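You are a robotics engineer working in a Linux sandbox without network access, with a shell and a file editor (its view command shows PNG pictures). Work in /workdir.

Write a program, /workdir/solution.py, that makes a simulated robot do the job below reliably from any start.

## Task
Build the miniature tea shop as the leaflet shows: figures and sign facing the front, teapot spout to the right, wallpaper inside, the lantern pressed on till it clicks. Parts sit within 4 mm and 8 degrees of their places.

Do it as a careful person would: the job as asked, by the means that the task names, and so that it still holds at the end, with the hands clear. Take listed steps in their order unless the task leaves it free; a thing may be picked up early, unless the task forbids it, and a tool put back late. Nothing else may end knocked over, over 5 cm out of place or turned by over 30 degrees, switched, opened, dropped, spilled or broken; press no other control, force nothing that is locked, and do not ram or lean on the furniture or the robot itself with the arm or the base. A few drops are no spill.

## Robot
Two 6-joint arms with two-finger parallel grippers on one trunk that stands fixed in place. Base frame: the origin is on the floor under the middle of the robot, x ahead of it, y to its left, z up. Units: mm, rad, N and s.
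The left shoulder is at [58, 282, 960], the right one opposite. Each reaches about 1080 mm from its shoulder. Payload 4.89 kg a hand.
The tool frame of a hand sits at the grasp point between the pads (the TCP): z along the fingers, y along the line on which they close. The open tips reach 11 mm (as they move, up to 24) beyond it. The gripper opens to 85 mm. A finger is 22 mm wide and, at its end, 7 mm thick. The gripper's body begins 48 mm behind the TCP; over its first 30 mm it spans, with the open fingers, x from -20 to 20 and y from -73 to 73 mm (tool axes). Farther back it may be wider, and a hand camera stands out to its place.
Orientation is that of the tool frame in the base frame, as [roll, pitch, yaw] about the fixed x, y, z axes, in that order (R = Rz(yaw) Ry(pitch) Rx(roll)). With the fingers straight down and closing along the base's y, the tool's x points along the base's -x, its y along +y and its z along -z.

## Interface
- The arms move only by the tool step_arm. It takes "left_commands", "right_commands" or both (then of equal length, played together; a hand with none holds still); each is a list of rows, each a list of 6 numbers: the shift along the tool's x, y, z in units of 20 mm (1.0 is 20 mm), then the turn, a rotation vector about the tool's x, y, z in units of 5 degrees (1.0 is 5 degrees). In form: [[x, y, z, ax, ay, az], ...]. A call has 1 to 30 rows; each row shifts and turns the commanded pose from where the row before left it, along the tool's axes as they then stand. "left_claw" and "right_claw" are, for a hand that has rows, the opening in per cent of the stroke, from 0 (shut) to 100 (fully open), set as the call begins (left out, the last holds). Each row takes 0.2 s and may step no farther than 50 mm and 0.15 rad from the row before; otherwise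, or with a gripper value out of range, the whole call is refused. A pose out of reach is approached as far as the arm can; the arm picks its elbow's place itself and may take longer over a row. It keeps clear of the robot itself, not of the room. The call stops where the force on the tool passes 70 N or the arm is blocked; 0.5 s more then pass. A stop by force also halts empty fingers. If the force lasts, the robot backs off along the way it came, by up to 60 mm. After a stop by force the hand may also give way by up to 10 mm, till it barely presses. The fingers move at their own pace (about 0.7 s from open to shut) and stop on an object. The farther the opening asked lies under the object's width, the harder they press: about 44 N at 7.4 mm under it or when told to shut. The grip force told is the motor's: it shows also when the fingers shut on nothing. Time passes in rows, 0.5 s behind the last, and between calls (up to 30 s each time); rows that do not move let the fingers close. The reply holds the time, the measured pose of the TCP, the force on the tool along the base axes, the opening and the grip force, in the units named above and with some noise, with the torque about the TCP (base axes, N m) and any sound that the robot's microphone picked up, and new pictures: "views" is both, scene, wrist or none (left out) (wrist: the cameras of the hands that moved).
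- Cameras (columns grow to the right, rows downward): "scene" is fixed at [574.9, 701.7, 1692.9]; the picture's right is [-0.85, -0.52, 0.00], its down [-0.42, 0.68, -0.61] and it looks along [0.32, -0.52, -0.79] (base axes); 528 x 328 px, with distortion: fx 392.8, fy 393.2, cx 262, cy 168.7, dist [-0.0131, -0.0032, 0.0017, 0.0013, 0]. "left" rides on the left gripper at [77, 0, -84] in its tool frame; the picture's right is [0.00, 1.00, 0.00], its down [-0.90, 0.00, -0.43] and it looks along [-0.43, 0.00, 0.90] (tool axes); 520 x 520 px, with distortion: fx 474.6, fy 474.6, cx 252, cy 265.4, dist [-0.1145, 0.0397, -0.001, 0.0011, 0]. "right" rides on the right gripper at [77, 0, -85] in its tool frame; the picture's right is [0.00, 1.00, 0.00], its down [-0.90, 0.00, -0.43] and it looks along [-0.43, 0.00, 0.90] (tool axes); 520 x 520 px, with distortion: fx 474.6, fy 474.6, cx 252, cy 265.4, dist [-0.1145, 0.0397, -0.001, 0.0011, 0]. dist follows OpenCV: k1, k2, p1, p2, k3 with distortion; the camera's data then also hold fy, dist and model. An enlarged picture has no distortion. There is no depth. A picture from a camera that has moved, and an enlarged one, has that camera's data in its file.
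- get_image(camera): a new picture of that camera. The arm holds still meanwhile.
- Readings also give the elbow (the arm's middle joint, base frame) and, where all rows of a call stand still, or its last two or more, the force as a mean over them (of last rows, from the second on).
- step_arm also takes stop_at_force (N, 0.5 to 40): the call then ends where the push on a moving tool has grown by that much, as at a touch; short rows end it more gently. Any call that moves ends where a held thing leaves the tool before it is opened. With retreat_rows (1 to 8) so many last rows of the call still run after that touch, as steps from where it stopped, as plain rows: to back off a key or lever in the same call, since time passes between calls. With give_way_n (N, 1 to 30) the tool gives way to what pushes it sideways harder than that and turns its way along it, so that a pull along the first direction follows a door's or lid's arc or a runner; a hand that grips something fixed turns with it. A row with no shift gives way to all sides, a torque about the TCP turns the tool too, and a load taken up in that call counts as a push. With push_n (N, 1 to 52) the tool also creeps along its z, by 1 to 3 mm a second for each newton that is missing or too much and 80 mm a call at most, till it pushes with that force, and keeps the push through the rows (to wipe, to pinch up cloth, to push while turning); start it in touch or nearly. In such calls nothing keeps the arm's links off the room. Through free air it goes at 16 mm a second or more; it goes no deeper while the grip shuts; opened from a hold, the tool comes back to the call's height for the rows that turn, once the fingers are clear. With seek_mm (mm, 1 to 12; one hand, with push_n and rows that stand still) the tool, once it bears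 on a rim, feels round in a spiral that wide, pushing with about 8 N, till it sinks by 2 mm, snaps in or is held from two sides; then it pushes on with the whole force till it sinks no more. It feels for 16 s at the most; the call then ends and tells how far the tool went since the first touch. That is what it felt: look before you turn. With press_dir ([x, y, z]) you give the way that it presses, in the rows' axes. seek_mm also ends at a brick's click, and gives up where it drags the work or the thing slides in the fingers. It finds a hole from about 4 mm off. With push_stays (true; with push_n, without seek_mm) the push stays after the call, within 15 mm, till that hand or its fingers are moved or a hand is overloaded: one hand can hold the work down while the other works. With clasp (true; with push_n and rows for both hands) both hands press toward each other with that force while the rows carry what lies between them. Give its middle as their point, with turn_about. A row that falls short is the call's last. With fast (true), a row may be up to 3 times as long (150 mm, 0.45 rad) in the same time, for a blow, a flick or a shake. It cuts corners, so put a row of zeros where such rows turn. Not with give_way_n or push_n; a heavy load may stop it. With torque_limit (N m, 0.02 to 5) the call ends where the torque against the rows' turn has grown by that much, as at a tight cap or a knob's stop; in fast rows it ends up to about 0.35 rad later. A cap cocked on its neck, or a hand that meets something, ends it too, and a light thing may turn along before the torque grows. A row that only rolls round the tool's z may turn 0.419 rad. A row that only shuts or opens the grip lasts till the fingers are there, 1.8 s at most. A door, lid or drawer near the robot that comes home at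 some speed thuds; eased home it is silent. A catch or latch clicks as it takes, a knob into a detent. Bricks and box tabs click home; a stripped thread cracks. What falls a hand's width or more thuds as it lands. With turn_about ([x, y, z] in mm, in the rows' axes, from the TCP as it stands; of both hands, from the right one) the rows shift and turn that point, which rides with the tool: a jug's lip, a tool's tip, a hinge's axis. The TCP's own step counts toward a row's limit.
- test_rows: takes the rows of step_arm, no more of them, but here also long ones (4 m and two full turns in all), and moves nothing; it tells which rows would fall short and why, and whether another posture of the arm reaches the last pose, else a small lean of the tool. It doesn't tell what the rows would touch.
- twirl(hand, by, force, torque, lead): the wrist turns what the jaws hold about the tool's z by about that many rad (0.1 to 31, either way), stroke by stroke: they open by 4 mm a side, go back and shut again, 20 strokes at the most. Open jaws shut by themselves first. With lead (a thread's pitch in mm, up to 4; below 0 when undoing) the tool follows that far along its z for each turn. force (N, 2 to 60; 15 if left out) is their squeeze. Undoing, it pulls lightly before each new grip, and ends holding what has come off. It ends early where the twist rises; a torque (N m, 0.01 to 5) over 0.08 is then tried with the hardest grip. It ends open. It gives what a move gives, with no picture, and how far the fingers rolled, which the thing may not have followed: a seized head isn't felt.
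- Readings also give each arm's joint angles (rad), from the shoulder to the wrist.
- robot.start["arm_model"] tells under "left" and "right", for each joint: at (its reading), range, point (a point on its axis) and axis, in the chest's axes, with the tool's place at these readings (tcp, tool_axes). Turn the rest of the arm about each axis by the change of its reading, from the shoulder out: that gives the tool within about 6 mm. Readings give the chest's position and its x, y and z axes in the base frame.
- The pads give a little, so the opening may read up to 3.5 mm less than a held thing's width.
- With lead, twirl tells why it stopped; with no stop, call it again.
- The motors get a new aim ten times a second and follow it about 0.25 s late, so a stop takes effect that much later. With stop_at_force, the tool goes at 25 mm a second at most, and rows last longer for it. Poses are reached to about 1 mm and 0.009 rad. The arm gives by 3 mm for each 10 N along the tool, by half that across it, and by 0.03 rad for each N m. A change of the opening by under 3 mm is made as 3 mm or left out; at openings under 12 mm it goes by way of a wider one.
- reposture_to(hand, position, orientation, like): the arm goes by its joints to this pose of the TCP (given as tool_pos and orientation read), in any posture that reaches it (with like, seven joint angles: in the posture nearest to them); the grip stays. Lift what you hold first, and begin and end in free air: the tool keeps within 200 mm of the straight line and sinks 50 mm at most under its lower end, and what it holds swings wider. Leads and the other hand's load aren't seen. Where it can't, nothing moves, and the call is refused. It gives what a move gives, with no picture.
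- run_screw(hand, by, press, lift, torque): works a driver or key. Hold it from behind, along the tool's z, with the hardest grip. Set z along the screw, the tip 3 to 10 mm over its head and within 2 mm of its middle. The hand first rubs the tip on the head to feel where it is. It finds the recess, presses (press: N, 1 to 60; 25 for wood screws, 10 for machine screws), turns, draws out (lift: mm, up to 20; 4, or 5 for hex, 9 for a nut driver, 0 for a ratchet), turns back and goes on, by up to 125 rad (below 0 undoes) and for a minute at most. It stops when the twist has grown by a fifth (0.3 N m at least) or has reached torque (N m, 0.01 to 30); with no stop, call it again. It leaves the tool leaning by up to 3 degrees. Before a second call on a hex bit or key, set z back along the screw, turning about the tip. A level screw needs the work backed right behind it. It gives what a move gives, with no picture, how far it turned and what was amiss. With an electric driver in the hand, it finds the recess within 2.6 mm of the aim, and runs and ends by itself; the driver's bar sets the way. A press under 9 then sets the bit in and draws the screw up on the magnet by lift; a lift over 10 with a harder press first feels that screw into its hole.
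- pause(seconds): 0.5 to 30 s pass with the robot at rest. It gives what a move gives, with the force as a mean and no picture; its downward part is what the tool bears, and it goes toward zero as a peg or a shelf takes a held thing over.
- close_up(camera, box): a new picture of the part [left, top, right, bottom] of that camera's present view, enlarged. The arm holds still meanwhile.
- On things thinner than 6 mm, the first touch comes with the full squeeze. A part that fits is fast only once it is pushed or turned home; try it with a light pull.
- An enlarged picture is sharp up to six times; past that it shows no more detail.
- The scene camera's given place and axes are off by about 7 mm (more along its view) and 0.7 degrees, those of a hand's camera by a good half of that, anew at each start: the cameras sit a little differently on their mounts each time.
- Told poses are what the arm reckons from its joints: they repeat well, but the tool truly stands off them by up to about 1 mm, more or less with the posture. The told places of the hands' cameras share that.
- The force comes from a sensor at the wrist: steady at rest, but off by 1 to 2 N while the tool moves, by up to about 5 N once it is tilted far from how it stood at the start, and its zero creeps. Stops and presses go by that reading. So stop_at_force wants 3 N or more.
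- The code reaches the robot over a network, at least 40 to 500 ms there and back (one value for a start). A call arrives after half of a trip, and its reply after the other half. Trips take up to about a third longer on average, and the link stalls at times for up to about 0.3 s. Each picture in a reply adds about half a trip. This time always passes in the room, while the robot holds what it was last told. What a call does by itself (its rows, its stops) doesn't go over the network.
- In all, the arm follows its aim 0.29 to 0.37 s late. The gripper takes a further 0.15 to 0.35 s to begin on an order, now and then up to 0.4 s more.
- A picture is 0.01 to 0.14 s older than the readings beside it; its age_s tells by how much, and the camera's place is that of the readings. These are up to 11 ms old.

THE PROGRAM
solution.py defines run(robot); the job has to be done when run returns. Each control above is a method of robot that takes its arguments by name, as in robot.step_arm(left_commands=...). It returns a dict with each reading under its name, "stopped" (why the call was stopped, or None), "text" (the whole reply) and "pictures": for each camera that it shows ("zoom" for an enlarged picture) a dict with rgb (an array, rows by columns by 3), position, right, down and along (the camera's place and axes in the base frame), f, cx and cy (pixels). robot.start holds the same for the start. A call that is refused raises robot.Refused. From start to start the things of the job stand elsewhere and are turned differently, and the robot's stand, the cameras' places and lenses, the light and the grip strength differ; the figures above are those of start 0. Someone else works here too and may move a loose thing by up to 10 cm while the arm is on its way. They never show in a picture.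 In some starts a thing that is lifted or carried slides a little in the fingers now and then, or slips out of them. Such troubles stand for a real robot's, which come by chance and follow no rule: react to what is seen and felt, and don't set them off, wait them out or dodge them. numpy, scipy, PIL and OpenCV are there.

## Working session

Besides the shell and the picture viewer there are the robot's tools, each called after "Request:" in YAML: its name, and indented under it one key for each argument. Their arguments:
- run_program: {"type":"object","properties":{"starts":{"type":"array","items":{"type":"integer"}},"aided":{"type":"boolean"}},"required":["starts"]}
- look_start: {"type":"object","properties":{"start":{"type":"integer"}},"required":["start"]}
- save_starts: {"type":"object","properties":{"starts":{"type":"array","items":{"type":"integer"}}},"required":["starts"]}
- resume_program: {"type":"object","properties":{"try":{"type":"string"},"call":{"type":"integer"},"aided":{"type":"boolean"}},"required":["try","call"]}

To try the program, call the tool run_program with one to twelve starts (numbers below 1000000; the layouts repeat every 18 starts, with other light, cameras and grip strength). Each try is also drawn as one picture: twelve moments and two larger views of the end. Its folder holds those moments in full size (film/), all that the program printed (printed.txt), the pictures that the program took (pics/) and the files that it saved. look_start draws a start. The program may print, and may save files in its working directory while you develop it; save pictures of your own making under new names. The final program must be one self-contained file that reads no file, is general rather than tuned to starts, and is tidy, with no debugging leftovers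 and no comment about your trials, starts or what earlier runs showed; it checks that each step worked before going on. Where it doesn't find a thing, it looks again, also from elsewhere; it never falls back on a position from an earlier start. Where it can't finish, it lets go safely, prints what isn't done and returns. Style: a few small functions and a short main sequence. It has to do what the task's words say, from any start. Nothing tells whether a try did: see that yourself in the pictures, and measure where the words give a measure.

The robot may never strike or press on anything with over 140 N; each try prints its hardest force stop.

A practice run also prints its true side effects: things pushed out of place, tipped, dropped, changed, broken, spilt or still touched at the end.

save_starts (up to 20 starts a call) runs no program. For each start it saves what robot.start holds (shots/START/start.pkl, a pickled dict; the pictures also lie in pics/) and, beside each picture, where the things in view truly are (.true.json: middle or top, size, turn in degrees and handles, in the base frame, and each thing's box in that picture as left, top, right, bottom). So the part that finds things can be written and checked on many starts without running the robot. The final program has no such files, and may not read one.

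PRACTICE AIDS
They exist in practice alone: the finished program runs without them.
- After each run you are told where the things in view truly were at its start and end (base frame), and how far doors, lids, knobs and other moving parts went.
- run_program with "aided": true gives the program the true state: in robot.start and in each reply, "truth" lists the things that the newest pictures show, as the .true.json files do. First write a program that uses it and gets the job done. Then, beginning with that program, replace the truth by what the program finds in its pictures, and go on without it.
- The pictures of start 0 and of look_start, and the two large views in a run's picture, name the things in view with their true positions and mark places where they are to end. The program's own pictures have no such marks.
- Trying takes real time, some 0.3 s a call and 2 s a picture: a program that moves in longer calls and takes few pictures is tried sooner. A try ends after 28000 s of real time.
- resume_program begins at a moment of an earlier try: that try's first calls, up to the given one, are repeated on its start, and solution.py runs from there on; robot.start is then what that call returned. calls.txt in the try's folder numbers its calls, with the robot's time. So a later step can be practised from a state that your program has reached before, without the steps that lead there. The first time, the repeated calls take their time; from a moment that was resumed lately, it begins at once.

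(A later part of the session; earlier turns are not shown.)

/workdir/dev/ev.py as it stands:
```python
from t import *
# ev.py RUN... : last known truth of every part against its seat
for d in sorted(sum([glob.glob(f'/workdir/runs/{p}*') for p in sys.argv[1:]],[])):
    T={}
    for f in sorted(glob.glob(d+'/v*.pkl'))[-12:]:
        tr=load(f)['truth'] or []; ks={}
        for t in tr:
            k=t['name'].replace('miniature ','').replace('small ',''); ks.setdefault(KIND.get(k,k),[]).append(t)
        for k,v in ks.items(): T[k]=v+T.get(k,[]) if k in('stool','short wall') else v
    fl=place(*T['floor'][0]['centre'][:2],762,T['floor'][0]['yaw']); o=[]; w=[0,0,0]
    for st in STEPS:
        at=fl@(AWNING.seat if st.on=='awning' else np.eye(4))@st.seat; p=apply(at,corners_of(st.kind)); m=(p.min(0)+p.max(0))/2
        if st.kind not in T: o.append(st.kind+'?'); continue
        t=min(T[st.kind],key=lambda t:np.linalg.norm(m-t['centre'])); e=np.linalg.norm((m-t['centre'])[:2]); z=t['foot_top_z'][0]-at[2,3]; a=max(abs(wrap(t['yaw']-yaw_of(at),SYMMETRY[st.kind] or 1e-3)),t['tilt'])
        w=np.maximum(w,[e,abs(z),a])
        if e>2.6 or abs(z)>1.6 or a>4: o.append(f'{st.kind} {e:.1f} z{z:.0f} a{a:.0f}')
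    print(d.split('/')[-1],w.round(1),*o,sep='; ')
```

```bash
cd /workdir; cat src/20_vision.py src/25_search.py
```

```text
# ---------------------------------------------------------------- vision

SIDE = 580  # of a straightened picture, px
AREA, CELL = ((560, 1180), (-700, 760)), 3.0  # the part of the table that is searched, and the search grid
CONVINCING, TRACED, PLAUSIBLE = 0.25, 0.21, 0.14  # the least merit to find a thing, a fallen one, to confirm it


def tone(rgb):
    """Two hues and the brightness, as logarithms, so that light and colour cast only add to them."""
    logs = np.log(np.asarray(rgb, np.float32) + 8)
    return logs @ np.float32([[1, 0, 0.13], [-1, -1, 0.13], [0, 1, 0.13]])


TONES = {name: tone(rgb) for name, rgb in COLOURS.items()}


def tip_reach(opening):
    """How far the finger tips stand beyond the TCP."""
    return np.sqrt(57 ** 2 - (opening / 2 - 5) ** 2) - 32.5


def finger_pieces(opening):
    half, tip = opening / 2, tip_reach(opening)
    pieces = []
    for side in (-1, 1):
        pieces += block('black', (-11, 11), (side * half, side * (half + 7.5)), (tip - 60, tip))
        pieces += block('black', (-8, 8), (side * half, side * (half + 14)), (tip - 60, tip - 5))
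        pieces += block('black', (-15, 15), (side * half, side * (half + 33)), (tip - 60, tip - 40))
    return pieces


class Eye:
    """What is learnt about a hand's camera: how it sits on its mount, and its colour cast."""

    def __init__(self):
        self.mount, self.cast = np.eye(4), np.zeros(3, np.float32)


class View:
    """A hand camera's picture without its distortion, with the places of the camera and the fingers."""

    def __init__(self, picture, eye, tool, opening):
        self.f = picture['f']
        lens = np.array([[self.f, 0, picture['cx']], [0, picture['fy'], picture['cy']], [0, 0, 1]])
        ideal = np.array([[self.f, 0, SIDE / 2], [0, self.f, SIDE / 2], [0, 0, 1]])
        u, v = cv2.initUndistortRectifyMap(lens, np.array(picture['dist'], float), None, ideal, (SIDE, SIDE),
                                           cv2.CV_32FC1)
        height, width = picture['rgb'].shape[:2]
        self.rgb = cv2.remap(picture['rgb'].astype(np.float32), u, v, cv2.INTER_LINEAR)
        self.shown = (u > 1) & (v > 1) & (u < width - 2) & (v < height - 2)
        self.raw_tones = tone(cv2.GaussianBlur(self.rgb, (0, 0), 0.8))
        self.told = np.eye(4)
        self.told[:3] = np.c_[picture['right'], picture['down'], picture['along'], picture['position']]
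        self.eye, self.tool, self.fingers = eye, tool, finger_pieces(opening)

    @property
    def camera(self):
        return self.told @ self.eye.mount

    def project(self, points, camera=None):
        camera = self.camera if camera is None else camera
        local = (np.asarray(points) - camera[:3, 3]) @ camera[:3, :3]
        return local[..., :2] / np.maximum(local[..., 2:], 1e-3) * self.f + SIDE / 2, local[..., 2]

    def pixels(self, points):
        """The rows and the columns at which points show."""
        u, v = np.moveaxis(self.project(points)[0].clip(0, SIDE - 1).astype(int), -1, 0)
        return v, u


def in_front(points, camera):
    """The corners of a box or a patch, cut off where it reaches round behind the camera."""
    depth = (points - camera[:3, 3]) @ camera[:3, 2] - 40
    ahead = depth > 0
    a, b = points[ahead, None], points[None, ~ahead]
    part = depth[ahead, None] / (depth[ahead, None] - depth[None, ~ahead])
    return np.vstack([points[ahead], (a + part[..., None] * (b - a)).reshape(-1, 3)])


def outlines(view, pieces, at, layer=0):
    """For each piece in view: its rank in painting, its outline in the picture and in space, and its tone."""
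    camera = view.camera
    eye, result, rank, top = camera[:3, 3], [], 0, np.inf
    for piece in pieces:
        points = apply(at, piece.points)
        if piece.normal is None:
            distances, foot = np.linalg.norm(points - eye, axis=1), piece.points[:, 2].min()
            own = -(distances.max() if len(points) == 8 else distances.mean())  # boxes bear other pieces
            from_below = (eye - at[:3, 3]) @ at[:3, 2] < foot
            rank = min(own, rank - 0.01) if from_below else max(own, rank) if foot > top - 2 else own
            top = piece.points[:, 2].max()
        elif at[:3, :3] @ piece.normal @ (eye - points[0]) <= 0:
            continue
        pixels, depth = view.project(points, camera)
        if len(points) <= 8 and depth.min() < 40 < depth.max():
            points = in_front(points, camera)
            pixels, depth = view.project(points, camera)
        if depth.min() > 10 and (pixels.max(0) > 0).all() and (pixels.min(0) < SIDE).all():
            hull = cv2.convexHull(pixels.astype(np.float32), returnPoints=False)[:, 0]
            shade = TONES[piece.colour] + np.float32([0, 0, piece.light])
            result.append(((layer, rank), pixels[hull], points[hull], depth[hull], shade))
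    return result


def scenery(view, things, behind=False):
    """Outlines of the fingers and of the things; behind tells that the fingers hide nothing that is sought."""
    result = outlines(view, view.fingers, view.tool, -1 if behind else 1)
    for thing in things:
        result += outlines(view, thing.pieces, thing.at)
    return result


def sights_of(views, things, behind=False):
    return [(view, scenery(view, things, behind)) for view in views]


def paint(shapes):
    """A picture that holds the number of the foremost shape, or -1 for the table; and the tones by number."""
    labels = np.full((SIDE, SIDE), -1, np.int32)
    for i in sorted(range(len(shapes)), key=lambda i: shapes[i][0]):
        cv2.fillConvexPoly(labels, np.round(np.clip(shapes[i][1], -2e4, 2e4) * 16).astype(np.int32), i, shift=4)
    return labels, np.array([shape[4] for shape in shapes] + [TONES['table']])


def edge_marks(view, own, others):
    """Points on the visible edges of the own shapes, the edges' normals and the steps in tone across them."""
    labels, tones = paint(own + others)
    labels[~view.shown] = -2
    ends = [np.vstack([np.roll(np.c_[s[1], s[2], s[3], np.full(len(s[3]), i)], shift, 0) for i, s in enumerate(own)])
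            for shift in (0, -1)]
    along = ends[1][:, :2] - ends[0][:, :2]
    length = np.linalg.norm(along, axis=1) + 1e-9
    run = np.cumsum(length)
    spots = np.arange(1, run[-1], max(2.5, run[-1] / 2500))
    edge = np.searchsorted(run, spots)
    a, b, part = ends[0][edge], ends[1][edge], ((run[edge] - spots) / length[edge])[:, None]
    pixels = a[:, :2] * part + b[:, :2] * (1 - part)
    near = part / a[:, 5:6] / (part / a[:, 5:6] + (1 - part) / b[:, 5:6])
    points = a[:, 2:5] * near + b[:, 2:5] * (1 - near)
    normals = along[edge, ::-1] * (1, -1) / length[edge, None]
    inner, outer = (labels[tuple(np.clip(np.round(pixels + k * normals), 0, SIDE - 1).astype(int).T[::-1])]
                    for k in (-1.2, 2))
    steps = tones[inner] - tones[outer]
    keep = ((inner == a[:, 6]) & (outer > -2) & (np.linalg.norm(steps, axis=1) > 0.05)
            & (np.abs(pixels - SIDE / 2) < SIDE / 2 - 3).all(1))
    return points[keep], pixels[keep], normals[keep], steps[keep]


def edge_offsets(view, pixels, normals, steps, reach):
    """How far along each normal the picture has an edge of the expected kind; nan where it has none."""
    offsets = np.arange(-reach - 3, reach + 4)
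    lines = pixels[:, None] + offsets[:, None] * normals[:, None]
    across = (normals[:, ::-1] * (1, -1))[:, None]
    rgb = sum(cv2.remap(view.rgb, (lines + k * across).astype(np.float32), None, cv2.INTER_LINEAR)
              for k in (-1, 0, 1)) / 3
    slope = np.linalg.norm(gaussian_filter1d(rgb, 0.9, axis=1, order=1, mode='nearest'), axis=2)
    tones = tone(rgb)
    seen = tones[:, 1:-5] - tones[:, 5:-1]
    size = np.linalg.norm(steps, axis=1)[:, None]
    agreement = np.einsum('nkc,nc->nk', seen, steps) / size
    likeness = agreement / (np.linalg.norm(seen, axis=2) + 1e-6)
    before, here, after = slope[:, 2:-4], slope[:, 3:-3], slope[:, 4:-2]
    good = (here >= before) & (here > after) & (here > 1.2) & (likeness > 0.5) & (agreement > 0.2 * size)
    merit = good * np.minimum(agreement / size, 1) * likeness * np.exp(-0.7 * (offsets[3:-3] / reach) ** 2)
    best = (np.arange(len(pixels)), merit.argmax(1))
    fine = 0.5 * (before - after)[best] / np.minimum((before - 2 * here + after)[best], -1e-6)
    return np.where(merit[best] > 0, offsets[3:-3][best[1]] + fine, np.nan)


def match_edges(view, pieces, at, others, reach):
    """Model points, normals and the picture's edge points that belong to them; and how many were sought."""
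    own = outlines(view, [piece for piece in pieces if not piece.vague], at)
    marks = edge_marks(view, own, others) if own else [[]]
    if not len(marks[0]):
        return np.zeros((0, 3)), np.zeros((0, 2)), np.zeros((0, 2)), 0
    points, pixels, normals, steps = marks
    offsets = edge_offsets(view, pixels, normals, steps, reach)
    hit = ~np.isnan(offsets)
    return apply(inv(at), points[hit]), normals[hit], (pixels + offsets[:, None] * normals)[hit], len(hit)


def misses(view, matches, at, camera=None):
    points, normals, found, _ = matches
    return ((view.project(apply(at, points), camera)[0] - found) * normals).sum(1)


def fit(sights, pieces, at, freedom, pivot=None):
    """Moves a model onto the edges in the sights, pairs of a view and the other outlines in it.

    freedom tells how far it is likely to be off along and about the axes of pivot.
    Returns the place, the share of the model's edges that were found, and their number.
    """
    pivot, freedom = at if pivot is None else pivot, np.asarray(freedom, float)
    rest, change = inv(pivot) @ at, np.zeros(6)
    for reach in (11, 6, 3, 2):
        matches = [match_edges(view, pieces, pivot @ twist(change) @ rest, others, reach) for view, others in sights]

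        def errors(six):
            moved = pivot @ twist(six) @ rest
            return np.concatenate([misses(view, m, moved) for (view, _), m in zip(sights, matches)])

        error = errors(change)
        slopes = np.array([(errors(change + 0.01 * unit) - error) / 0.01 for unit in np.eye(6)]).T * freedom
        scaled, start = np.zeros(6), change / np.maximum(freedom, 1e-9)
        for width in np.array([1, 0.6, 0.4, 0.3, 0.25, 0.25]) * reach:
            weights = 0.25 / (width ** 2 + (error + slopes @ scaled) ** 2) ** 2 * width ** 2
            scaled = -np.linalg.solve(slopes.T * weights @ slopes + np.eye(6), slopes.T * weights @ error + start)
        change = change + scaled * freedom
    found = int((np.abs(errors(change)) < 1.2).sum())
    return pivot @ twist(change) @ rest, found / max(sum(m[3] for m in matches), 1), found


def colour_share(sights, pieces, at):
    """The share of a model's visible pixels that have about the expected colour."""
    agreement = [np.zeros(1)]
    for view, others in sights:
        own = outlines(view, pieces, at)
        labels, tones = paint(own + others)
        mine = (labels >= 0) & (labels < len(own)) & view.shown
        expected = tones[labels[mine]]
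        play = 0.12 + 0.4 * np.linalg.norm(expected - TONES['table'], axis=1)
        agreement.append(np.exp(-((view.raw_tones[mine] - view.eye.cast - expected) ** 2).sum(1) / play ** 2))
    return np.concatenate(agreement).mean()


@dataclass
class Fit:
    """Where a model fits, how well (0 to 1), and on how many edge points."""
    at: np.ndarray
    merit: float
    count: int


def fit_upright(sights, thing, at, play=10.0):
    """Fits a thing that may have been shifted and turned, but neither raised nor tilted."""
    turn = 0 if SYMMETRY[thing.kind] == 0 else 1.5 * play
    at, share, count = fit(sights, thing.pieces, at, (play, play, 0, 0, 0, turn), upright(at, at[2, 3]))
    colours = 0.5 if thing.fallen else colour_share(sights, thing.pieces, at)  # they differ with the light on a face
    return Fit(at, share * colours * min(count / 25, 1), count)


def table_map(sights, colours, height):
    """The table from above at this height: positive where the colours show, negative where the table does."""
    grid = np.array([[CELL, 0, AREA[0][0]], [0, CELL, AREA[1][0]], [0, 0, TABLE + height], [0, 0, 1]])
    size = tuple(int((high - low) / CELL) for low, high in AREA)
    total = 0
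    for view, others in sights:
        tones = view.raw_tones - view.eye.cast
        width = np.clip(0.6 * np.linalg.norm(TONES[colours[0]] - TONES['table']), 0.1, 0.3)
        likeness = [np.exp(-((tones - TONES[name]) ** 2).sum(2) / width ** 2) for name in ('table', *colours)]
        clear = cv2.erode((view.shown & (paint(others)[0] < 0)).astype(np.float32), np.ones((15, 15)))
        lens = np.array([[view.f, 0, SIDE / 2], [0, view.f, SIDE / 2], [0, 0, 1]])
        total += cv2.warpPerspective(np.dstack([(np.max(likeness[1:], 0) - likeness[0]) * clear, clear]),
                                     lens @ inv(view.camera)[:3] @ grid, size,
                                     flags=cv2.INTER_LINEAR | cv2.WARP_INVERSE_MAP)
    return total[..., 0] / np.maximum(total[..., 1], 1)


def candidates(sights, kind, count):
    """The likeliest places of a kind of thing, by the colour and the outline of its top."""
    colours, height, *half = TOPS[kind]
    evidence = table_map(sights, colours, height)
    rim = 6 + half[0] / 15
    span = int((np.hypot(half[0], half[-1]) + rim) / CELL) + 2
    x, y = np.meshgrid(*[np.arange(-span, span + 1) * CELL] * 2)
    yaws, scores = np.arange(0, 180, 250 / half[0]) if len(half) == 2 else [0], []
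    for yaw in yaws:
        c, s = np.cos(np.radians(yaw)), np.sin(np.radians(yaw))
        outside = (np.maximum(abs(c * x + s * y) - half[0], abs(c * y - s * x) - half[1]) if len(half) == 2
                   else np.hypot(x, y) - half[0])
        inner, outer = outside < 0, (outside >= 0) & (outside < rim)
        scores.append(cv2.filter2D(evidence, -1, inner / inner.sum() - 0.7 * outer / outer.sum(),
                                   borderType=cv2.BORDER_CONSTANT))
    best, which, places = np.max(scores, 0), np.argmax(scores, 0), []
    for _ in range(count):
        row, column = np.unravel_index(best.argmax(), best.shape)
        places.append(place(AREA[0][0] + column * CELL, AREA[1][0] + row * CELL, TABLE - FOOT.get(kind, 0),
                            yaws[which[row, column]]))
        cv2.circle(best, (int(column), int(row)), int(max(half[-1] / 2, 25) / CELL), -9, -1)
    return places


def best_of(fits):
    return max(fits, key=lambda found: found.merit * found.count)


def shelves_first(sights, at):
    """The dresser's place, turned if need be so that its front is the side with the many-coloured cups."""
    vote = 0
    for (view, others), side in product(sights, (1, -1)):
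        spots = apply(at, list(product(range(-20, 21, 2), [-12 * side], range(30, 67, 2))))
        own, pixels, toward = outlines(view, MODELS['dresser'], at), view.pixels(spots), view.camera[:3, 3] - spots[0]
        shown = np.isin(paint(own + others)[0][pixels], range(len(own))) & view.shown[pixels]
        facing = -side * at[:3, 1] @ toward / np.linalg.norm(toward)
        if facing > 0.15 and shown.mean() > 0.4:
            hues = view.raw_tones[pixels][shown, :2]
            odd = np.mean(np.linalg.norm(hues - np.median(hues, 0), axis=1) > 0.2)
            vote += side * facing * shown.mean() * np.sign(odd - 0.05)
    return at @ place(yaw=180 * (vote < 0))


def fit_any_way_round(sights, thing, *places):
    """The best fit at these places, over the ways in which the thing may be turned."""
    if thing.kind == 'dresser':
        found = best_of(fit_upright(sights, thing, at @ place(shift)) for at, shift in product(places, (0, -12, 12)))
        return fit_upright(sights, thing, shelves_first(sights, found.at))
    oblong = len(TOPS[thing.kind]) == 4
    turns = [0] if SYMMETRY[thing.kind] < 360 else range(0, 360, 180 if oblong else 30)
    back = 60 if thing.kind == 'full rack' else 0  # a full rack is spotted by its long wall
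    return best_of(fit_upright(sights, thing, at @ place(yaw=turn) @ place(shift, -back))
                   for at, turn, shift in product(places, turns, (0, -12, 12) if oblong else (0,)))


def detect(views, sought, known):
    """Seeks things on the table among the known ones, and gives each that it finds its place."""
    sights, fits, kinds = sights_of(views, known), [], [thing.kind for thing in sought]
    for kind in sorted(set(kinds)):
        for at in candidates(sights, kind, 2 + kinds.count(kind)):
            fits.append((kind, fit_any_way_round(sights, Thing(kind), at)))
    for kind, found in sorted(fits, key=lambda entry: -entry[1].merit):
        taken = any(np.linalg.norm((thing.at - found.at)[:2, 3]) < 20 for thing in known + sought if thing.known)
        waiting = [thing for thing in sought if thing.kind == kind and not thing.known]
        if found.merit > CONVINCING and waiting and not taken:
            waiting[0].at = found.at


def spot_floor(views):
    """The floor's place in the one view that shows it best, since the views may still disagree; or None."""
    found = best_of(fit_any_way_round([sight], Thing('floor'), *candidates([sight], 'floor', 2))
                    for sight in sights_of(views, []))
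    return found.at if found.merit > CONVINCING else None


def learn_cast(eye, views):
    """The table fills most of these views, and its colour is known."""
    eye.cast = np.median(np.vstack([view.raw_tones[view.shown][::7] for view in views]), 0) - TONES['table']


def learn_mount(eye, views, floor, offsets=(0,)):
    """Finds how the camera sits from views of the chequered floor, which may show off by the offsets.

    Returns the floor's place.
    """
    pieces, matched = MODELS['floor'], []
    starts = [floor @ place(x, y) for x, y in product(offsets, repeat=2)]
    for view in views:
        sights = sights_of([view], [])
        at, share, _ = max((fit(sights, pieces, start, (8, 8, 5, 1, 1, 2)) for start in starts), key=lambda f: f[2])
        if share > 0.6:
            matched.append((view, match_edges(view, pieces, at, sights[0][1], 2)))
    if len(matched) < 3:
        raise Trouble('the floor does not show well enough to check the camera')

    def errors(values):
        at = floor @ place(*values[6:8], 0, values[8])
        missed = np.concatenate([misses(view, m, at, view.told @ twist(values[:6])) for view, m in matched])
        return np.r_[missed / (1 + (missed / 0.7) ** 2) ** 0.25, values[:6] / (1, 1, 1, 0.2, 0.2, 0.2)]

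    values = least_squares(errors, np.zeros(9)).x
    if np.mean(abs(errors(values)) > 1) > 0.2:
        raise Trouble('the views of the floor disagree')
    eye.mount = twist(values[:6])
    return floor @ place(*values[6:8], 0, values[8])
```

```bash
cd /workdir/dev; python sum.py 046_start280 | cut -c1-170 | grep -v 'refit\|take_stock' | head -75
```

```text
== 046_start280
: [0|0] INJECTED plan 10 None {'awning': [0.92]}
counter: [156|456] stopped in row 6 (right hand): the held thing left the tool; cp is now the measu
counter: [160|462] !! TROUBLE the right hand was stopped on its way (stopped in row 6 (right hand): the held thing left the tool; the commanded pose is now the measured o
counter: [185|551] fallen? counter m0.33 n1345 [ 770.5 -189.1 758.2] up [-0 5.6 -8.3] lean 146 true [ -0.1 -1.4 -3.4 -0.1 146 ] 4 19s
counter: [194|593] fallen? counter m0.33 n3452 [ 770.7 -189.3 758 ] up [-0 5.6 -8.3] lean 146 true [ -0.3 -1.2 -3.2 -0.1 146 ] 8 32s
counter: [194|593] hunted counter(769.3,-178.3,774.6,7.1) None fallen
counter: [194|593] rescue right w30 c3.6 y25t24r-38>y-90t-60r0 (785,-170,798,90) up [-1 0 0]
counter: [196|631] MOVED counter(769.3,-178.3,774.6,7.1) [ -0.3 -1.2 -3.2 -0.1 146 ]
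counter: [221|684] fallen? counter m0.39 n1187 [ 784.3 -217.2 759.8] up [ 0 -0.1 10 ] lean 1 true [0.8 0.2 0.3 0.2 0 ] 4 16s
counter: [230|726] fallen? counter m0.38 n3025 [ 784.6 -217.2 759.3] up [ 0 0.2 10 ] lean 1 true [0.6 0.2 0.8 0.2 0 ] 8 30s
counter: [230|726] hunted counter(785.1,-217.3,740,-90.2) None
counter: [230|726] placed counter true-meant [ 0 -67 -38 0 0]
teapot: [321|996] inspect floor [-0.2 -0.1 0 0.1 -0.2 0 ] 0.96 SLID [ 1 0.1 0.8 -0 -1.5 3.6] [0.63] true [ 0.4 0 0.3 -1.1 6 ]
rabbit: [448|1305] way rabbit m0.75 [ 0.5 0.7 -5.8] 3
press_lantern lantern: [567|1559] {'push_n': 25} heard: snap
slide rack: [613|1698] {'left_claw': 80} heard: thud
slide rack: [614|1700] INJECTED DROP awning (731.2,350.1,861.9,-90)
slide rack: [618|1706] !! TROUBLE the left hand was stopped on its way (injected drop)
slide rack: [643|1789] fallen? awning m0.43 n3527 [731.2 350.2 745 ] up [ 0 0 10] lean 0 true None 4 59s
slide rack: [652|1833] fallen? awning m0.42 n7207 [731.3 350.2 745 ] up [-0 -0 10] lean 0 true None 8 272s
slide rack: [652|1833] hunted awning(731.3,350.2,740,90.1) None
long wall: [706|2037] seek [0.8, -0.9, -1.2]~ left {'push_n': 10, 'seek_
short wall: [732|2118] stopped in row 10 (left hand): the held thing left the tool; cp is now the measu
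short wall: [736|2124] !! TROUBLE the left hand was stopped on its way (stopped in row 10 (left hand): the held thing left the tool; the commanded pose is now the measure
short wall: [761|2224] fallen? short wall m0.40 n1209 [997.9 36.3 755.3] up [ 0.2 -9.9 -1.7] lean 100 true None 4 15s
short wall: [770|2270] fallen? short wall m0.40 n3084 [998.2 36.3 755.1] up [ 0.2 -9.9 -1.7] lean 100 true [ 1.2 0.6 -0.6 -0 100 ] 8 18s
short wall: [770|2270] hunted short wall(931.1,37.7,766.6,-91) None fallen
short wall: [770|2270] rescue NONE
short wall: [770|2270] rescue shove left (906.5,45.9,790.6,-76) y104t-20r0 [30 -0.5]
short wall: [783|2338] fallen? short wall m0.38 n1374 [1006 35.9 744 ] up [ 0.1 -10 0 ] lean 90 true [ 1 1.1 0 -0.2 90 ] 4 16s
short wall: [792|2385] fallen? short wall m0.38 n3200 [1006.1 36.2 744 ] up [ 0.1 -10 0 ] lean 90 true [ 1 0.9 -0 -0.3 90 ] 8 20s
short wall: [792|2385] hunted short wall(938.1,35.9,743.8,-89.7) None fallen
short wall: [792|2385] rescue NONE
short wall: [792|2385] rescue shove right (1027.3,-31.4,767.7,45.3) y-135t-42r0 [-20.2 34.5]
short wall: [809|2467] fallen? short wall m0.39 n1343 [1006.1 35.9 743.7] up [ 0.1 -10 0 ] lean 90 true [ 1 1.1 0.3 -0.3 90 ] 4 8s
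short wall: [818|2506] fallen? short wall m0.39 n3169 [1006.1 36.1 743.8] up [ 0.1 -10 0 ] lean 90 true [ 0.9 0.9 0.2 -0.2 90 ] 8 15s
short wall: [818|2506] hunted short wall(938.1,35.8,743.6,-89.8) None fallen
short wall: [818|2506] rescue NONE
short wall: [818|2506] rescue shove right (1027.3,-31.5,767.6,45.2) y-135t-42r0 [-20.1 34.6]
short wall: [835|2583] fallen? short wall m0.37 n1287 [1003.3 50.5 743.9] up [ 0.1 -10 0 ] lean 90 true [ 1.7 0.9 0.1 -0.1 90 ] 4 9s
short wall: [844|2620] fallen? short wall m0.37 n2985 [1003.2 50.6 743.9] up [ 0.1 -10 0 ] lean 90 true [ 1.8 0.7 0.2 -0.1 90 ] 8 17s
short wall: [844|2620] hunted short wall(935.3,45.7,743.6,-85.9) None fallen
short wall: [844|2620] rescue NONE
short wall: [844|2620] rescue shove left (996.7,3.9,768.2,-40.9) y139t-35r0 [-2.9 39.9]
short wall: [846|2648] !! TROUBLE the left hand was stopped on its way (stopped in row 3 (left hand): the force on the tool changed by as much as was asked; the commanded
short wall: [873|2738] fallen? short wall m0.36 n1317 [1003.3 50.7 743.8] up [ 0.1 -10 0 ] lean 90 true None 4 9s
short wall: [882|2776] fallen? short wall m0.37 n3116 [1003.3 50.7 743.8] up [ 0 -10 0] lean 90 true [ 1.6 0.7 0.2 -0.1 90 ] 8 16s
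short wall: [882|2776] hunted short wall(935.5,45.8,743.7,-85.9) None fallen
short wall: [882|2776] rescue NONE
short wall: [882|2776] rescue shove left (996.8,3.9,768.2,-40.9) y139t-35r0 [-2.9 39.9]
short wall: [884|2804] !! TROUBLE the left hand was stopped on its way (stopped in row 3 (left hand): the force on the tool changed by as much as was asked; the commanded
short wall: [902|2859] way floor m0.44 [ 4.9 0.4 -0.9] 6
short wall: [911|2896] fallen? short wall m0.40 n1442 [1003.2 50.4 743.9] up [ 0.1 -10 0 ] lean 90 true [ 1.8 0.9 0.1 -0.1 90 ] 4 9s
short wall: [920|2935] fallen? short wall m0.40 n3375 [1003.3 50.6 743.8] up [ 0 -10 0] lean 90 true [ 1.6 0.7 0.2 -0.1 90 ] 8 17s
short wall: [920|2935] hunted short wall(935.5,45.8,743.7,-85.9) None fallen
short wall: [920|2935] rescue NONE
short wall: [920|2935] rescue shove left (996.8,3.9,768.2,-40.9) y139t-35r0 [-2.9 39.9]
short wall: [932|2993] fallen? short wall m0.39 n1423 [1003.1 50.6 744.1] up [ 0 -10 0] lean 90 true [ 1.9 0.7 -0.1 -0.1 90 ] 4 9s
short wall: [941|3032] fallen? short wall m0.39 n3273 [1003.2 50.7 743.9] up [ 0 -10 0] lean 90 true [ 1.7 0.6 0.1 -0.1 90 ] 8 14s
short wall: [941|3032] hunted short wall(935.4,45.9,743.8,-85.9) None fallen
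short wall: [941|3032] rescue NONE
short wall: [941|3032] rescue shove left (996.7,4,768.3,-40.9) y139t-35r-0 [-2.9 39.9]
short wall: [954|3091] fallen? short wall m0.40 n1400 [1001.5 81.2 743.9] up [ 0 -10 0.1] lean 90 true [ 1.2 1.1 0.1 0.2 90 ] 4 8s
short wall: [963|3128] fallen? short wall m0.39 n3249 [1001.6 81.3 743.8] up [ 0.1 -10 0.1] lean 90 true [ 1.1 1 0.2 0.2 90 ] 8 17s
short wall: [963|3128] hunted short wall(933.7,77.9,743.3,-87.2) None fallen
short wall: [963|3128] rescue left w68 c2.9 y-177t-30r1>y180t-30r0 (592,-125,744,-90) up [ 0 -1 0]
short wall: [996|3237] fallen? short wall m0.36 n1514 [ 659.1 -125.4 744.5] up [ 0 -10 0.1] lean 89 true [ 1 0.3 -0.5 0.4 90 ] 4 9s
short wall: [1005|3274] fallen? short wall m0.35 n3365 [ 659.1 -125.3 744.1] up [ 0 -10 0.1] lean 89 true [ 1 0.2 -0.1 0.4 90 ] 8 15s
short wall: [1005|3274] hunted short wall(591.1,-124.8,743.4,-90.4) None fallen
short wall: [1005|3274] placed short wall true-meant [ 0 0 0 0 90]
short wall: [1005|3274] rescue right w68 c0.5 y180t-1r0>y-0t-0r0 (728,-125,744,90) up [ 0 -1 0]
short wall: [1007|3298] MOVED short wall(591.1,-124.8,743.4,-90.4) [ 1 0.2 -0.1 0.4 90 ]
short wall: [1035|3362] fallen? short wall m0.38 n1573 [ 659.5 -125.3 744.5] up [ -0 -10 0.1] lean 89 true [ 0.5 0.3 -0.4 0.1 90 ] 4 10s
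short wall: [1044|3400] fallen? short wall m0.37 n3480 [ 659.6 -125.4 744.2] up [ -0 -10 0.1] lean 89 true [ 0.4 0.4 -0.2 0.1 90 ] 8 17s
```

```bash
cd /workdir/dev; python ev.py 046 | cut -c1-200; grep -h 'lowered long wall' ../runs/046*/log.txt | cut -c1-120
```

```text
046_start275; [1.4 0.  1. ]; lantern?; lamp?; awning?; sign?
046_start276; [2. 0. 2.]; lantern?; lamp?; short wall?; short wall?; awning?; sign?
046_start277; [3.1 3.  8. ]; lamp post?; bush 3.1 z-3 a8; lantern?; lamp?; awning?; sign?
046_start278; [252.6   0.  180. ]; lantern?; lamp?; short wall 252.6 z0 a180; awning?; sign?
046_start279; [1.1 0.  2. ]; lantern?; lamp?; short wall?; short wall?; awning?; sign?
046_start280; [2. 0. 3.]; lantern?; lamp?; short wall?; short wall?; awning?; sign?
046_start281; [400.4  32.   84. ]; cat 400.4 z-32 a84; lantern?; lamp?; short wall?; short wall?; awning?; sign?
046_start282; [252.5  31.  180. ]; cake 38.2 z-31 a0; lantern?; lamp?; short wall 252.5 z0 a180; awning?; sign?
046_start283; [252.3   0.  180. ]; cat 2.6 z0 a0; lantern?; lamp?; short wall 252.3 z0 a180; awning?; sign?
046_start284; [1.7 0.  1. ]; lantern?; lamp?; short wall?; short wall?; awning?; sign?
046_start285; [252.4   0.  180. ]; lantern?; lamp?; short wall 252.4 z0 a180; awning?; sign?
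046_start286; [1.8 0.  2. ]; lantern?; lamp?; short wall?; short wall?; awning?; sign?
[617|1658]    lowered long wall False [ 2.9 -0.9  5.7 -0.6  0.4  0.4]
[630|1690]    lowered long wall True [ 3.5 -0.7 -0.4  0.9 -1.7  0.1]
[655|1737]    lowered long wall True [-0.  -0.2  0.1 -0.1  0.   0.1]
[799|2169]     lowered long wall True [ 0.5 -0.   1.1 -0.1  0.   0. ]
[890|2533]    lowered long wall False [ 3.2 -0.   5.3  0.1  0.1  0.1]
[903|2564]    lowered long wall True [ 0.8 -0.4 -0.1 -0.5 -0.2 -0.1]
[596|1565]    lowered long wall True [ 1.9 -1.5  0.6 -0.9 -0.9  0.2]
[552|1472]    lowered long wall True [-1.3 -0.9 -0.2  0.4  0.6  0.4]
[632|1642]    lowered long wall True [-0.2 -0.6 -0.5  0.  -0.1 -0.1]
[781|2050]     lowered long wall True [ 2.1 -0.9  0.1 -0.5 -0.7  0. ]
[890|2477]    lowered long wall True [ 0.1 -0.7  0.3 -0.1 -0.1  0. ]
[706|2037]    lowered long wall True [-1.7 -0.7 -1.5 -0.7  0.3  1. ]
[525|1512]    lowered long wall True [-0.2 -1.6  4.5  0.5 -2.  -0.1]
[614|1666]    lowered long wall True [-0.   0.  -0.1 -0.2  0.2 -0.1]
[520|1529]    lowered long wall True [ 0.6 -0.7  0.4 -0.3 -0.   0.2]
[533|1403]    lowered long wall True [-0.  -0.6  0.1 -0.2  0.1  0.2]
[675|1788]     lowered long wall True [-0.9 -0.1 -0.1  0.   0.1  0.1]
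[810|2352]    lowered long wall True [ 0.2 -0.2 -0.  -0.2 -0.1  0.3]
[812|2225]    lowered long wall True [-1.1 -0.9 -0.2 -0.5  0.5 -0.2]
[792|2292]    lowered long wall True [ 0.  -0.9  0.  -0.1 -0.1  0.2]
```

```bash
cd /workdir; grep -n "Step('long wall'" src_c13a/50_shop.py; grep -h 'lowered long wall' runs/035*/log.txt runs/036*/log.txt runs/041*/log.txt | sed 's/.*lowered long wall //' | tr -s ' ' | paste - - -; for r in 275 276 280 281; do grep -B14 'lowered long wall' runs/046_start$r/log.txt | grep 'inspect\|~\|lowered' | tr -s ' ' | cut -c1-230; done
```

```text
25:WALLS = [Step('long wall', place(0, 82, -14), 14, 100), Step('short wall', place(-126, 42, -14, 90), 14, 100, 20),
True [-0. -0.1 0.3 -0. 0.1 -0. ]	True [-0.3 0. 0.3 -0. -0. 0.1]	True [-0. -0.8 -0.4 -0.6 -0.4 -0. ]
True [ 1. 0.3 -0.8 0.7 -0.1 -0.5]	True [-1.6 -1.3 -0.4 0.5 0.9 0. ]	True [-2.1 -0.7 -0.5 0.7 0.8 -0.4]
True [ 1.8 -0.4 3. -0.2 0.6 -0. ]	False [ 0.5 -0.5 5.6 0.9 -2.2 0.1]	False [ 1.1 -1.1 5.6 -0.1 0.9 0.1]
False [ 1.5 -2.7 5.4 0.3 1.2 -0.2]	True [ 1.7 -0.2 0.5 -0.5 -0.5 -0.2]	True [-3.2 -1. -0.5 1. 1.8 0.1]
True [-0.3 -0.8 -0.6 -1.2 0.4 0.3]	True [ 0.1 -0.4 -0.2 0. -0.2 0. ]	True [ 0.4 -1.3 0.2 -0.2 -0. 0.1]
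True [ 1.3 -0.7 -0.8 0.1 -0.3 0.2]	True [ 0.2 -0.6 -0.2 -0.2 0.1 -0.2]	True [ 0.1 -0.2 -0.1 0.5 0.4 -0. ]
True [-0.7 -0.7 -0.1 -0.3 0.5 -0.2]	True [ 1. 0.1 -1. 1.3 -0.5 -0.3]	True [ 1.1 0.4 -0.3 -0.1 -0.6 0.1]
False [ 2.2 -0.5 5.7 1. -2.8 0.2]	True [-1.2 -1. -0. -0.2 1.3 0. ]	True [-0.3 -0.1 -0. -0. -0.1 -0. ]
True [ 0. -0.5 0.1 -0. -0. 0.2]	True [-0.7 -1.2 0.5 -0.2 0.1 0. ]	True [ 5.4 -1. -0.5 0.1 -3.7 0.1]
True [-0.3 -0.3 -0.3 -0.2 0.1 0. ]	True [ 0.2 -0.4 -0.6 0.6 0.1 -0. ]	True [ 0.6 -0.7 3. -0.2 1.4 -0.1]
True [ 1.1 -0.3 -0.8 0.1 -0.1 0.1]	True [ 1.9 0.2 0.1 -0.1 -1.1 -0.2]	True [ 0.5 -0.3 0.4 0.2 -0. 0.1]
True [-0.3 -0.2 0.1 -0.1 0.1 -0. ]	True [ 0.2 -0.6 0.1 0.1 0.1 0.1]	False [-1.7 -1.3 5.3 -0.3 2.6 0.1]
False [-2.9 -1.8 4.8 0.5 -0.6 0. ]	True [-1. -2.9 -0.2 0.6 0.7 -0. ]	True [ 1.2 -0.5 -0.6 0.1 -0.9 0.9]
True [-0.2 -0.4 -0.4 -0.2 0.2 0.2]	True [ 1.7 -0.6 -0. 0. -0.7 -0.1]	
[600|1615] ~ left {'left_claw': 0.0} pos [944.0, 403.1, 860.0] F [2.4, -1.6, -0.1] T [0.25, 0.31, -0.04] open 8.0 
[606|1631] pic v146 left inspect
[611|1646] inspect floor [-0.6 -0.7 -0.1 -0.1 0. 0.1] 0.92 aside [-0.2 -1.2 0.2 -0.2 0.3 0.1] [0.89, 0.81] [0.69] true [ 0.4 0.2 0.3 -0.2 0. ]
[616|1655] ~ left {'stop_at_force': 6} pos [821.8, 44.7, 871.7] F [2.5, -1.6, -1.2] T [0.34, 0.33, -0.05] open 8.0 stopped in row 6 (left hand): touch
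[617|1658] ~ left {'push_n': 10, 'seek_mm': 4} pos [822.2, 41.3, 863.3] F [1.7, -2.0, 0.5] T [0.21, 0.28, -0.07] open 8.0 the left tool went since the first touch: [0.5, -2.5, -8.2] | stopped in row 4 (left hand): it sank and bear
[617|1658] lowered long wall False [ 2.9 -0.9 5.7 -0.6 0.4 0.4]
[619|1661] pic v149 left inspect
[624|1676] inspect floor [-0. -0.3 -0.3 -0. 0.1 0. ] 0.91 aside [-3.3 -0.3 0.2 -0.1 2.2 -0.1] [0.85, 0.78] [0.68] true [ 0.3 0.8 0.2 -0.5 3. ]
[629|1685] ~ left {'stop_at_force': 6} pos [821.2, 44.9, 867.7] F [1.3, -2.7, 0.3] T [0.39, 0.35, 0.01] open 8.0 stopped in row 8 (left hand): touch
[630|1690] ~ left {'push_n': 10, 'seek_mm': 4} pos [819.5, 45.7, 856.9] F [2.4, -2.3, 1.2] T [0.3, 0.24, -0.09] open 8.0 the left tool went since the first touch: [-1.9, 0.7, -10.4] | stopped in row 4 (left hand): it sank and bear
[630|1690] lowered long wall True [ 3.5 -0.7 -0.4 0.9 -1.7 0.1]
[641|1701] ~ left {'left_claw': 0.0} pos [941.4, 397.6, 859.4] F [-0.6, -0.1, 0.8] T [-0.01, -0.15, 0.04] open 8.0 
[647|1716] pic v154 left inspect
[652|1729] inspect floor [ 0. 0.2 0.5 -0. 0. -0.1] 0.73 aside [ 0.6 -0.2 0.6 -0.2 -0. -0. ] [0.71, 0.67] [0.63] true [ 0.6 0.4 -0.5 -0.4 0. ]
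[655|1737] ~ left {'stop_at_force': 6} pos [811.0, -17.2, 857.4] F [-0.6, -0.1, 0.2] T [-0.05, -0.22, 0.05] open 8.0 stopped in row 17 (left hand): touch
[655|1737] lowered long wall True [-0. -0.2 0.1 -0.1 0. 0.1]
[781|2110] ~ left {'left_claw': 0.0} pos [811.2, -16.8, 870.6] F [-0.5, 0.0, 0.3] T [-0.08, -0.15, 0.01] open 8.0 
[787|2129] pic v186 left inspect
[794|2156] inspect rack [ 0.6 0. -0.4 -0. -0. -0. ] 1.00 aside [ 0.8 -1.1 0.7 -0. -0.1 0.1] [0.95, 0.92] [0.69] true [ 1.3 1.4 -0.3 0.4 0. ]
[799|2169] ~ left {'stop_at_force': 6} pos [946.5, 405.8, 872.5] F [0.2, 0.0, 1.1] T [-0.07, 0.03, 0.03] open 8.0 stopped in row 14 (left hand): touch
[799|2169] lowered long wall True [ 0.5 -0. 1.1 -0.1 0. 0. ]
[873|2489] ~ left {'left_claw': 0.0} pos [945.7, 406.4, 859.7] F [-0.3, 0.0, 1.2] T [-0.02, 0.08, 0.05] open 8.0 
[879|2505] pic v213 left inspect
[884|2521] inspect floor [ 0.8 0.8 0.5 -0. 0.1 -0.1] 0.73 aside [ 1.5 -0.2 -3.8 -0.2 0.1 -0. ] [0.6, 0.63] [0.74] true [ 1.3 0.3 -0. -0.3 0. ]
[889|2530] ~ left {'stop_at_force': 6} pos [812.0, -17.3, 873.0] F [-0.9, -0.8, -0.2] T [0.06, 0.01, 0.05] open 8.0 stopped in row 8 (left hand): touch
[890|2533] ~ left {'push_n': 10, 'seek_mm': 4} pos [808.8, -16.9, 867.2] F [0.2, -0.6, 0.4] T [0.0, 0.16, 0.04] open 8.0 the left tool went since the first touch: [-3.5, -0.1, -5.8] | stopped in row 4 (left hand): it sank and bear
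[890|2533] lowered long wall False [ 3.2 -0. 5.3 0.1 0.1 0.1]
[892|2536] pic v216 left inspect
[897|2550] inspect floor [-0.1 -0.1 0. -0. -0. 0. ] 0.74 aside [-3.9 -0.6 -0.4 -0.3 2.2 0. ] [0.64, 0.61] [0.68] true [ 0.4 -0. -0.1 -0.4 3. ]
[902|2560] ~ left {'stop_at_force': 6} pos [812.5, -17.0, 872.0] F [-1.1, -0.4, -0.2] T [-0.04, -0.02, 0.03] open 8.0 stopped in row 8 (left hand): touch
[903|2564] ~ left {'push_n': 10, 'seek_mm': 4} pos [812.7, -17.1, 861.7] F [0.6, -0.5, 1.4] T [0.0, 0.12, 0.04] open 8.0 the left tool went since the first touch: [0.5, 0.4, -10.3] | stopped in row 4 (left hand): it sank and bears
[903|2564] lowered long wall True [ 0.8 -0.4 -0.1 -0.5 -0.2 -0.1]
[689|1977] ~ left {'left_claw': 0.0} pos [947.8, 399.5, 859.6] F [-0.7, -0.7, -0.1] T [0.14, -0.09, -0.05] open 8.0 
[695|1994] pic v182 left inspect
[700|2010] inspect floor [ 0.1 -0.7 0.3 0. -0.1 0. ] 0.79 aside [ 0.1 -0.6 -0.2 -0.3 -0.1 0. ] [0.71, 0.65] [0.68] true [ 0.1 -0.3 -0.4 -0.1 0. ]
[705|2019] ~ left {'stop_at_force': 6} pos [797.7, -18.7, 870.6] F [0.1, -1.0, -2.5] T [0.15, 0.04, -0.04] open 8.0 stopped in row 7 (left hand): touch
[706|2037] ~ left {'push_n': 10, 'seek_mm': 4} pos [798.7, -19.2, 856.6] F [9.1, -1.4, 3.6] T [-0.01, 0.04, -0.07] open 8.0 the left tool went since the first touch: [0.8, -0.9, -1.2]
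[706|2037] lowered long wall True [-1.7 -0.7 -1.5 -0.7 0.3 1. ]
[508|1464] ~ left {'left_claw': 0.0} pos [900.9, 485.3, 860.2] F [-0.6, 0.0, 0.9] T [0.1, -0.07, 0.0] open 8.0 
[514|1478] pic v126 left inspect
[519|1495] inspect floor [-0.1 -0.1 0.6 -0.1 -0. -0.1] 0.91 aside [-0. -1.8 -0.1 -0.4 0.2 -0. ] [0.88, 0.84] [0.66] true [ 0.8 -0.2 -0.2 -0.5 0. ]
[524|1505] ~ left {'stop_at_force': 6} pos [878.7, 97.8, 872.2] F [-0.3, -0.7, 1.4] T [0.21, -0.05, 0.01] open 8.0 stopped in row 7 (left hand): touch
[525|1512] ~ left {'push_n': 10, 'seek_mm': 4} pos [876.2, 101.3, 863.1] F [0.0, -1.3, 1.2] T [0.31, -0.02, 0.04] open 8.0 the left tool went since the first touch: [-2.5, 3.5, -9.3] | stopped in row 4 (left hand): it sank and bea
[525|1512] lowered long wall True [-0.2 -1.6 4.5 0.5 -2. -0.1]
```

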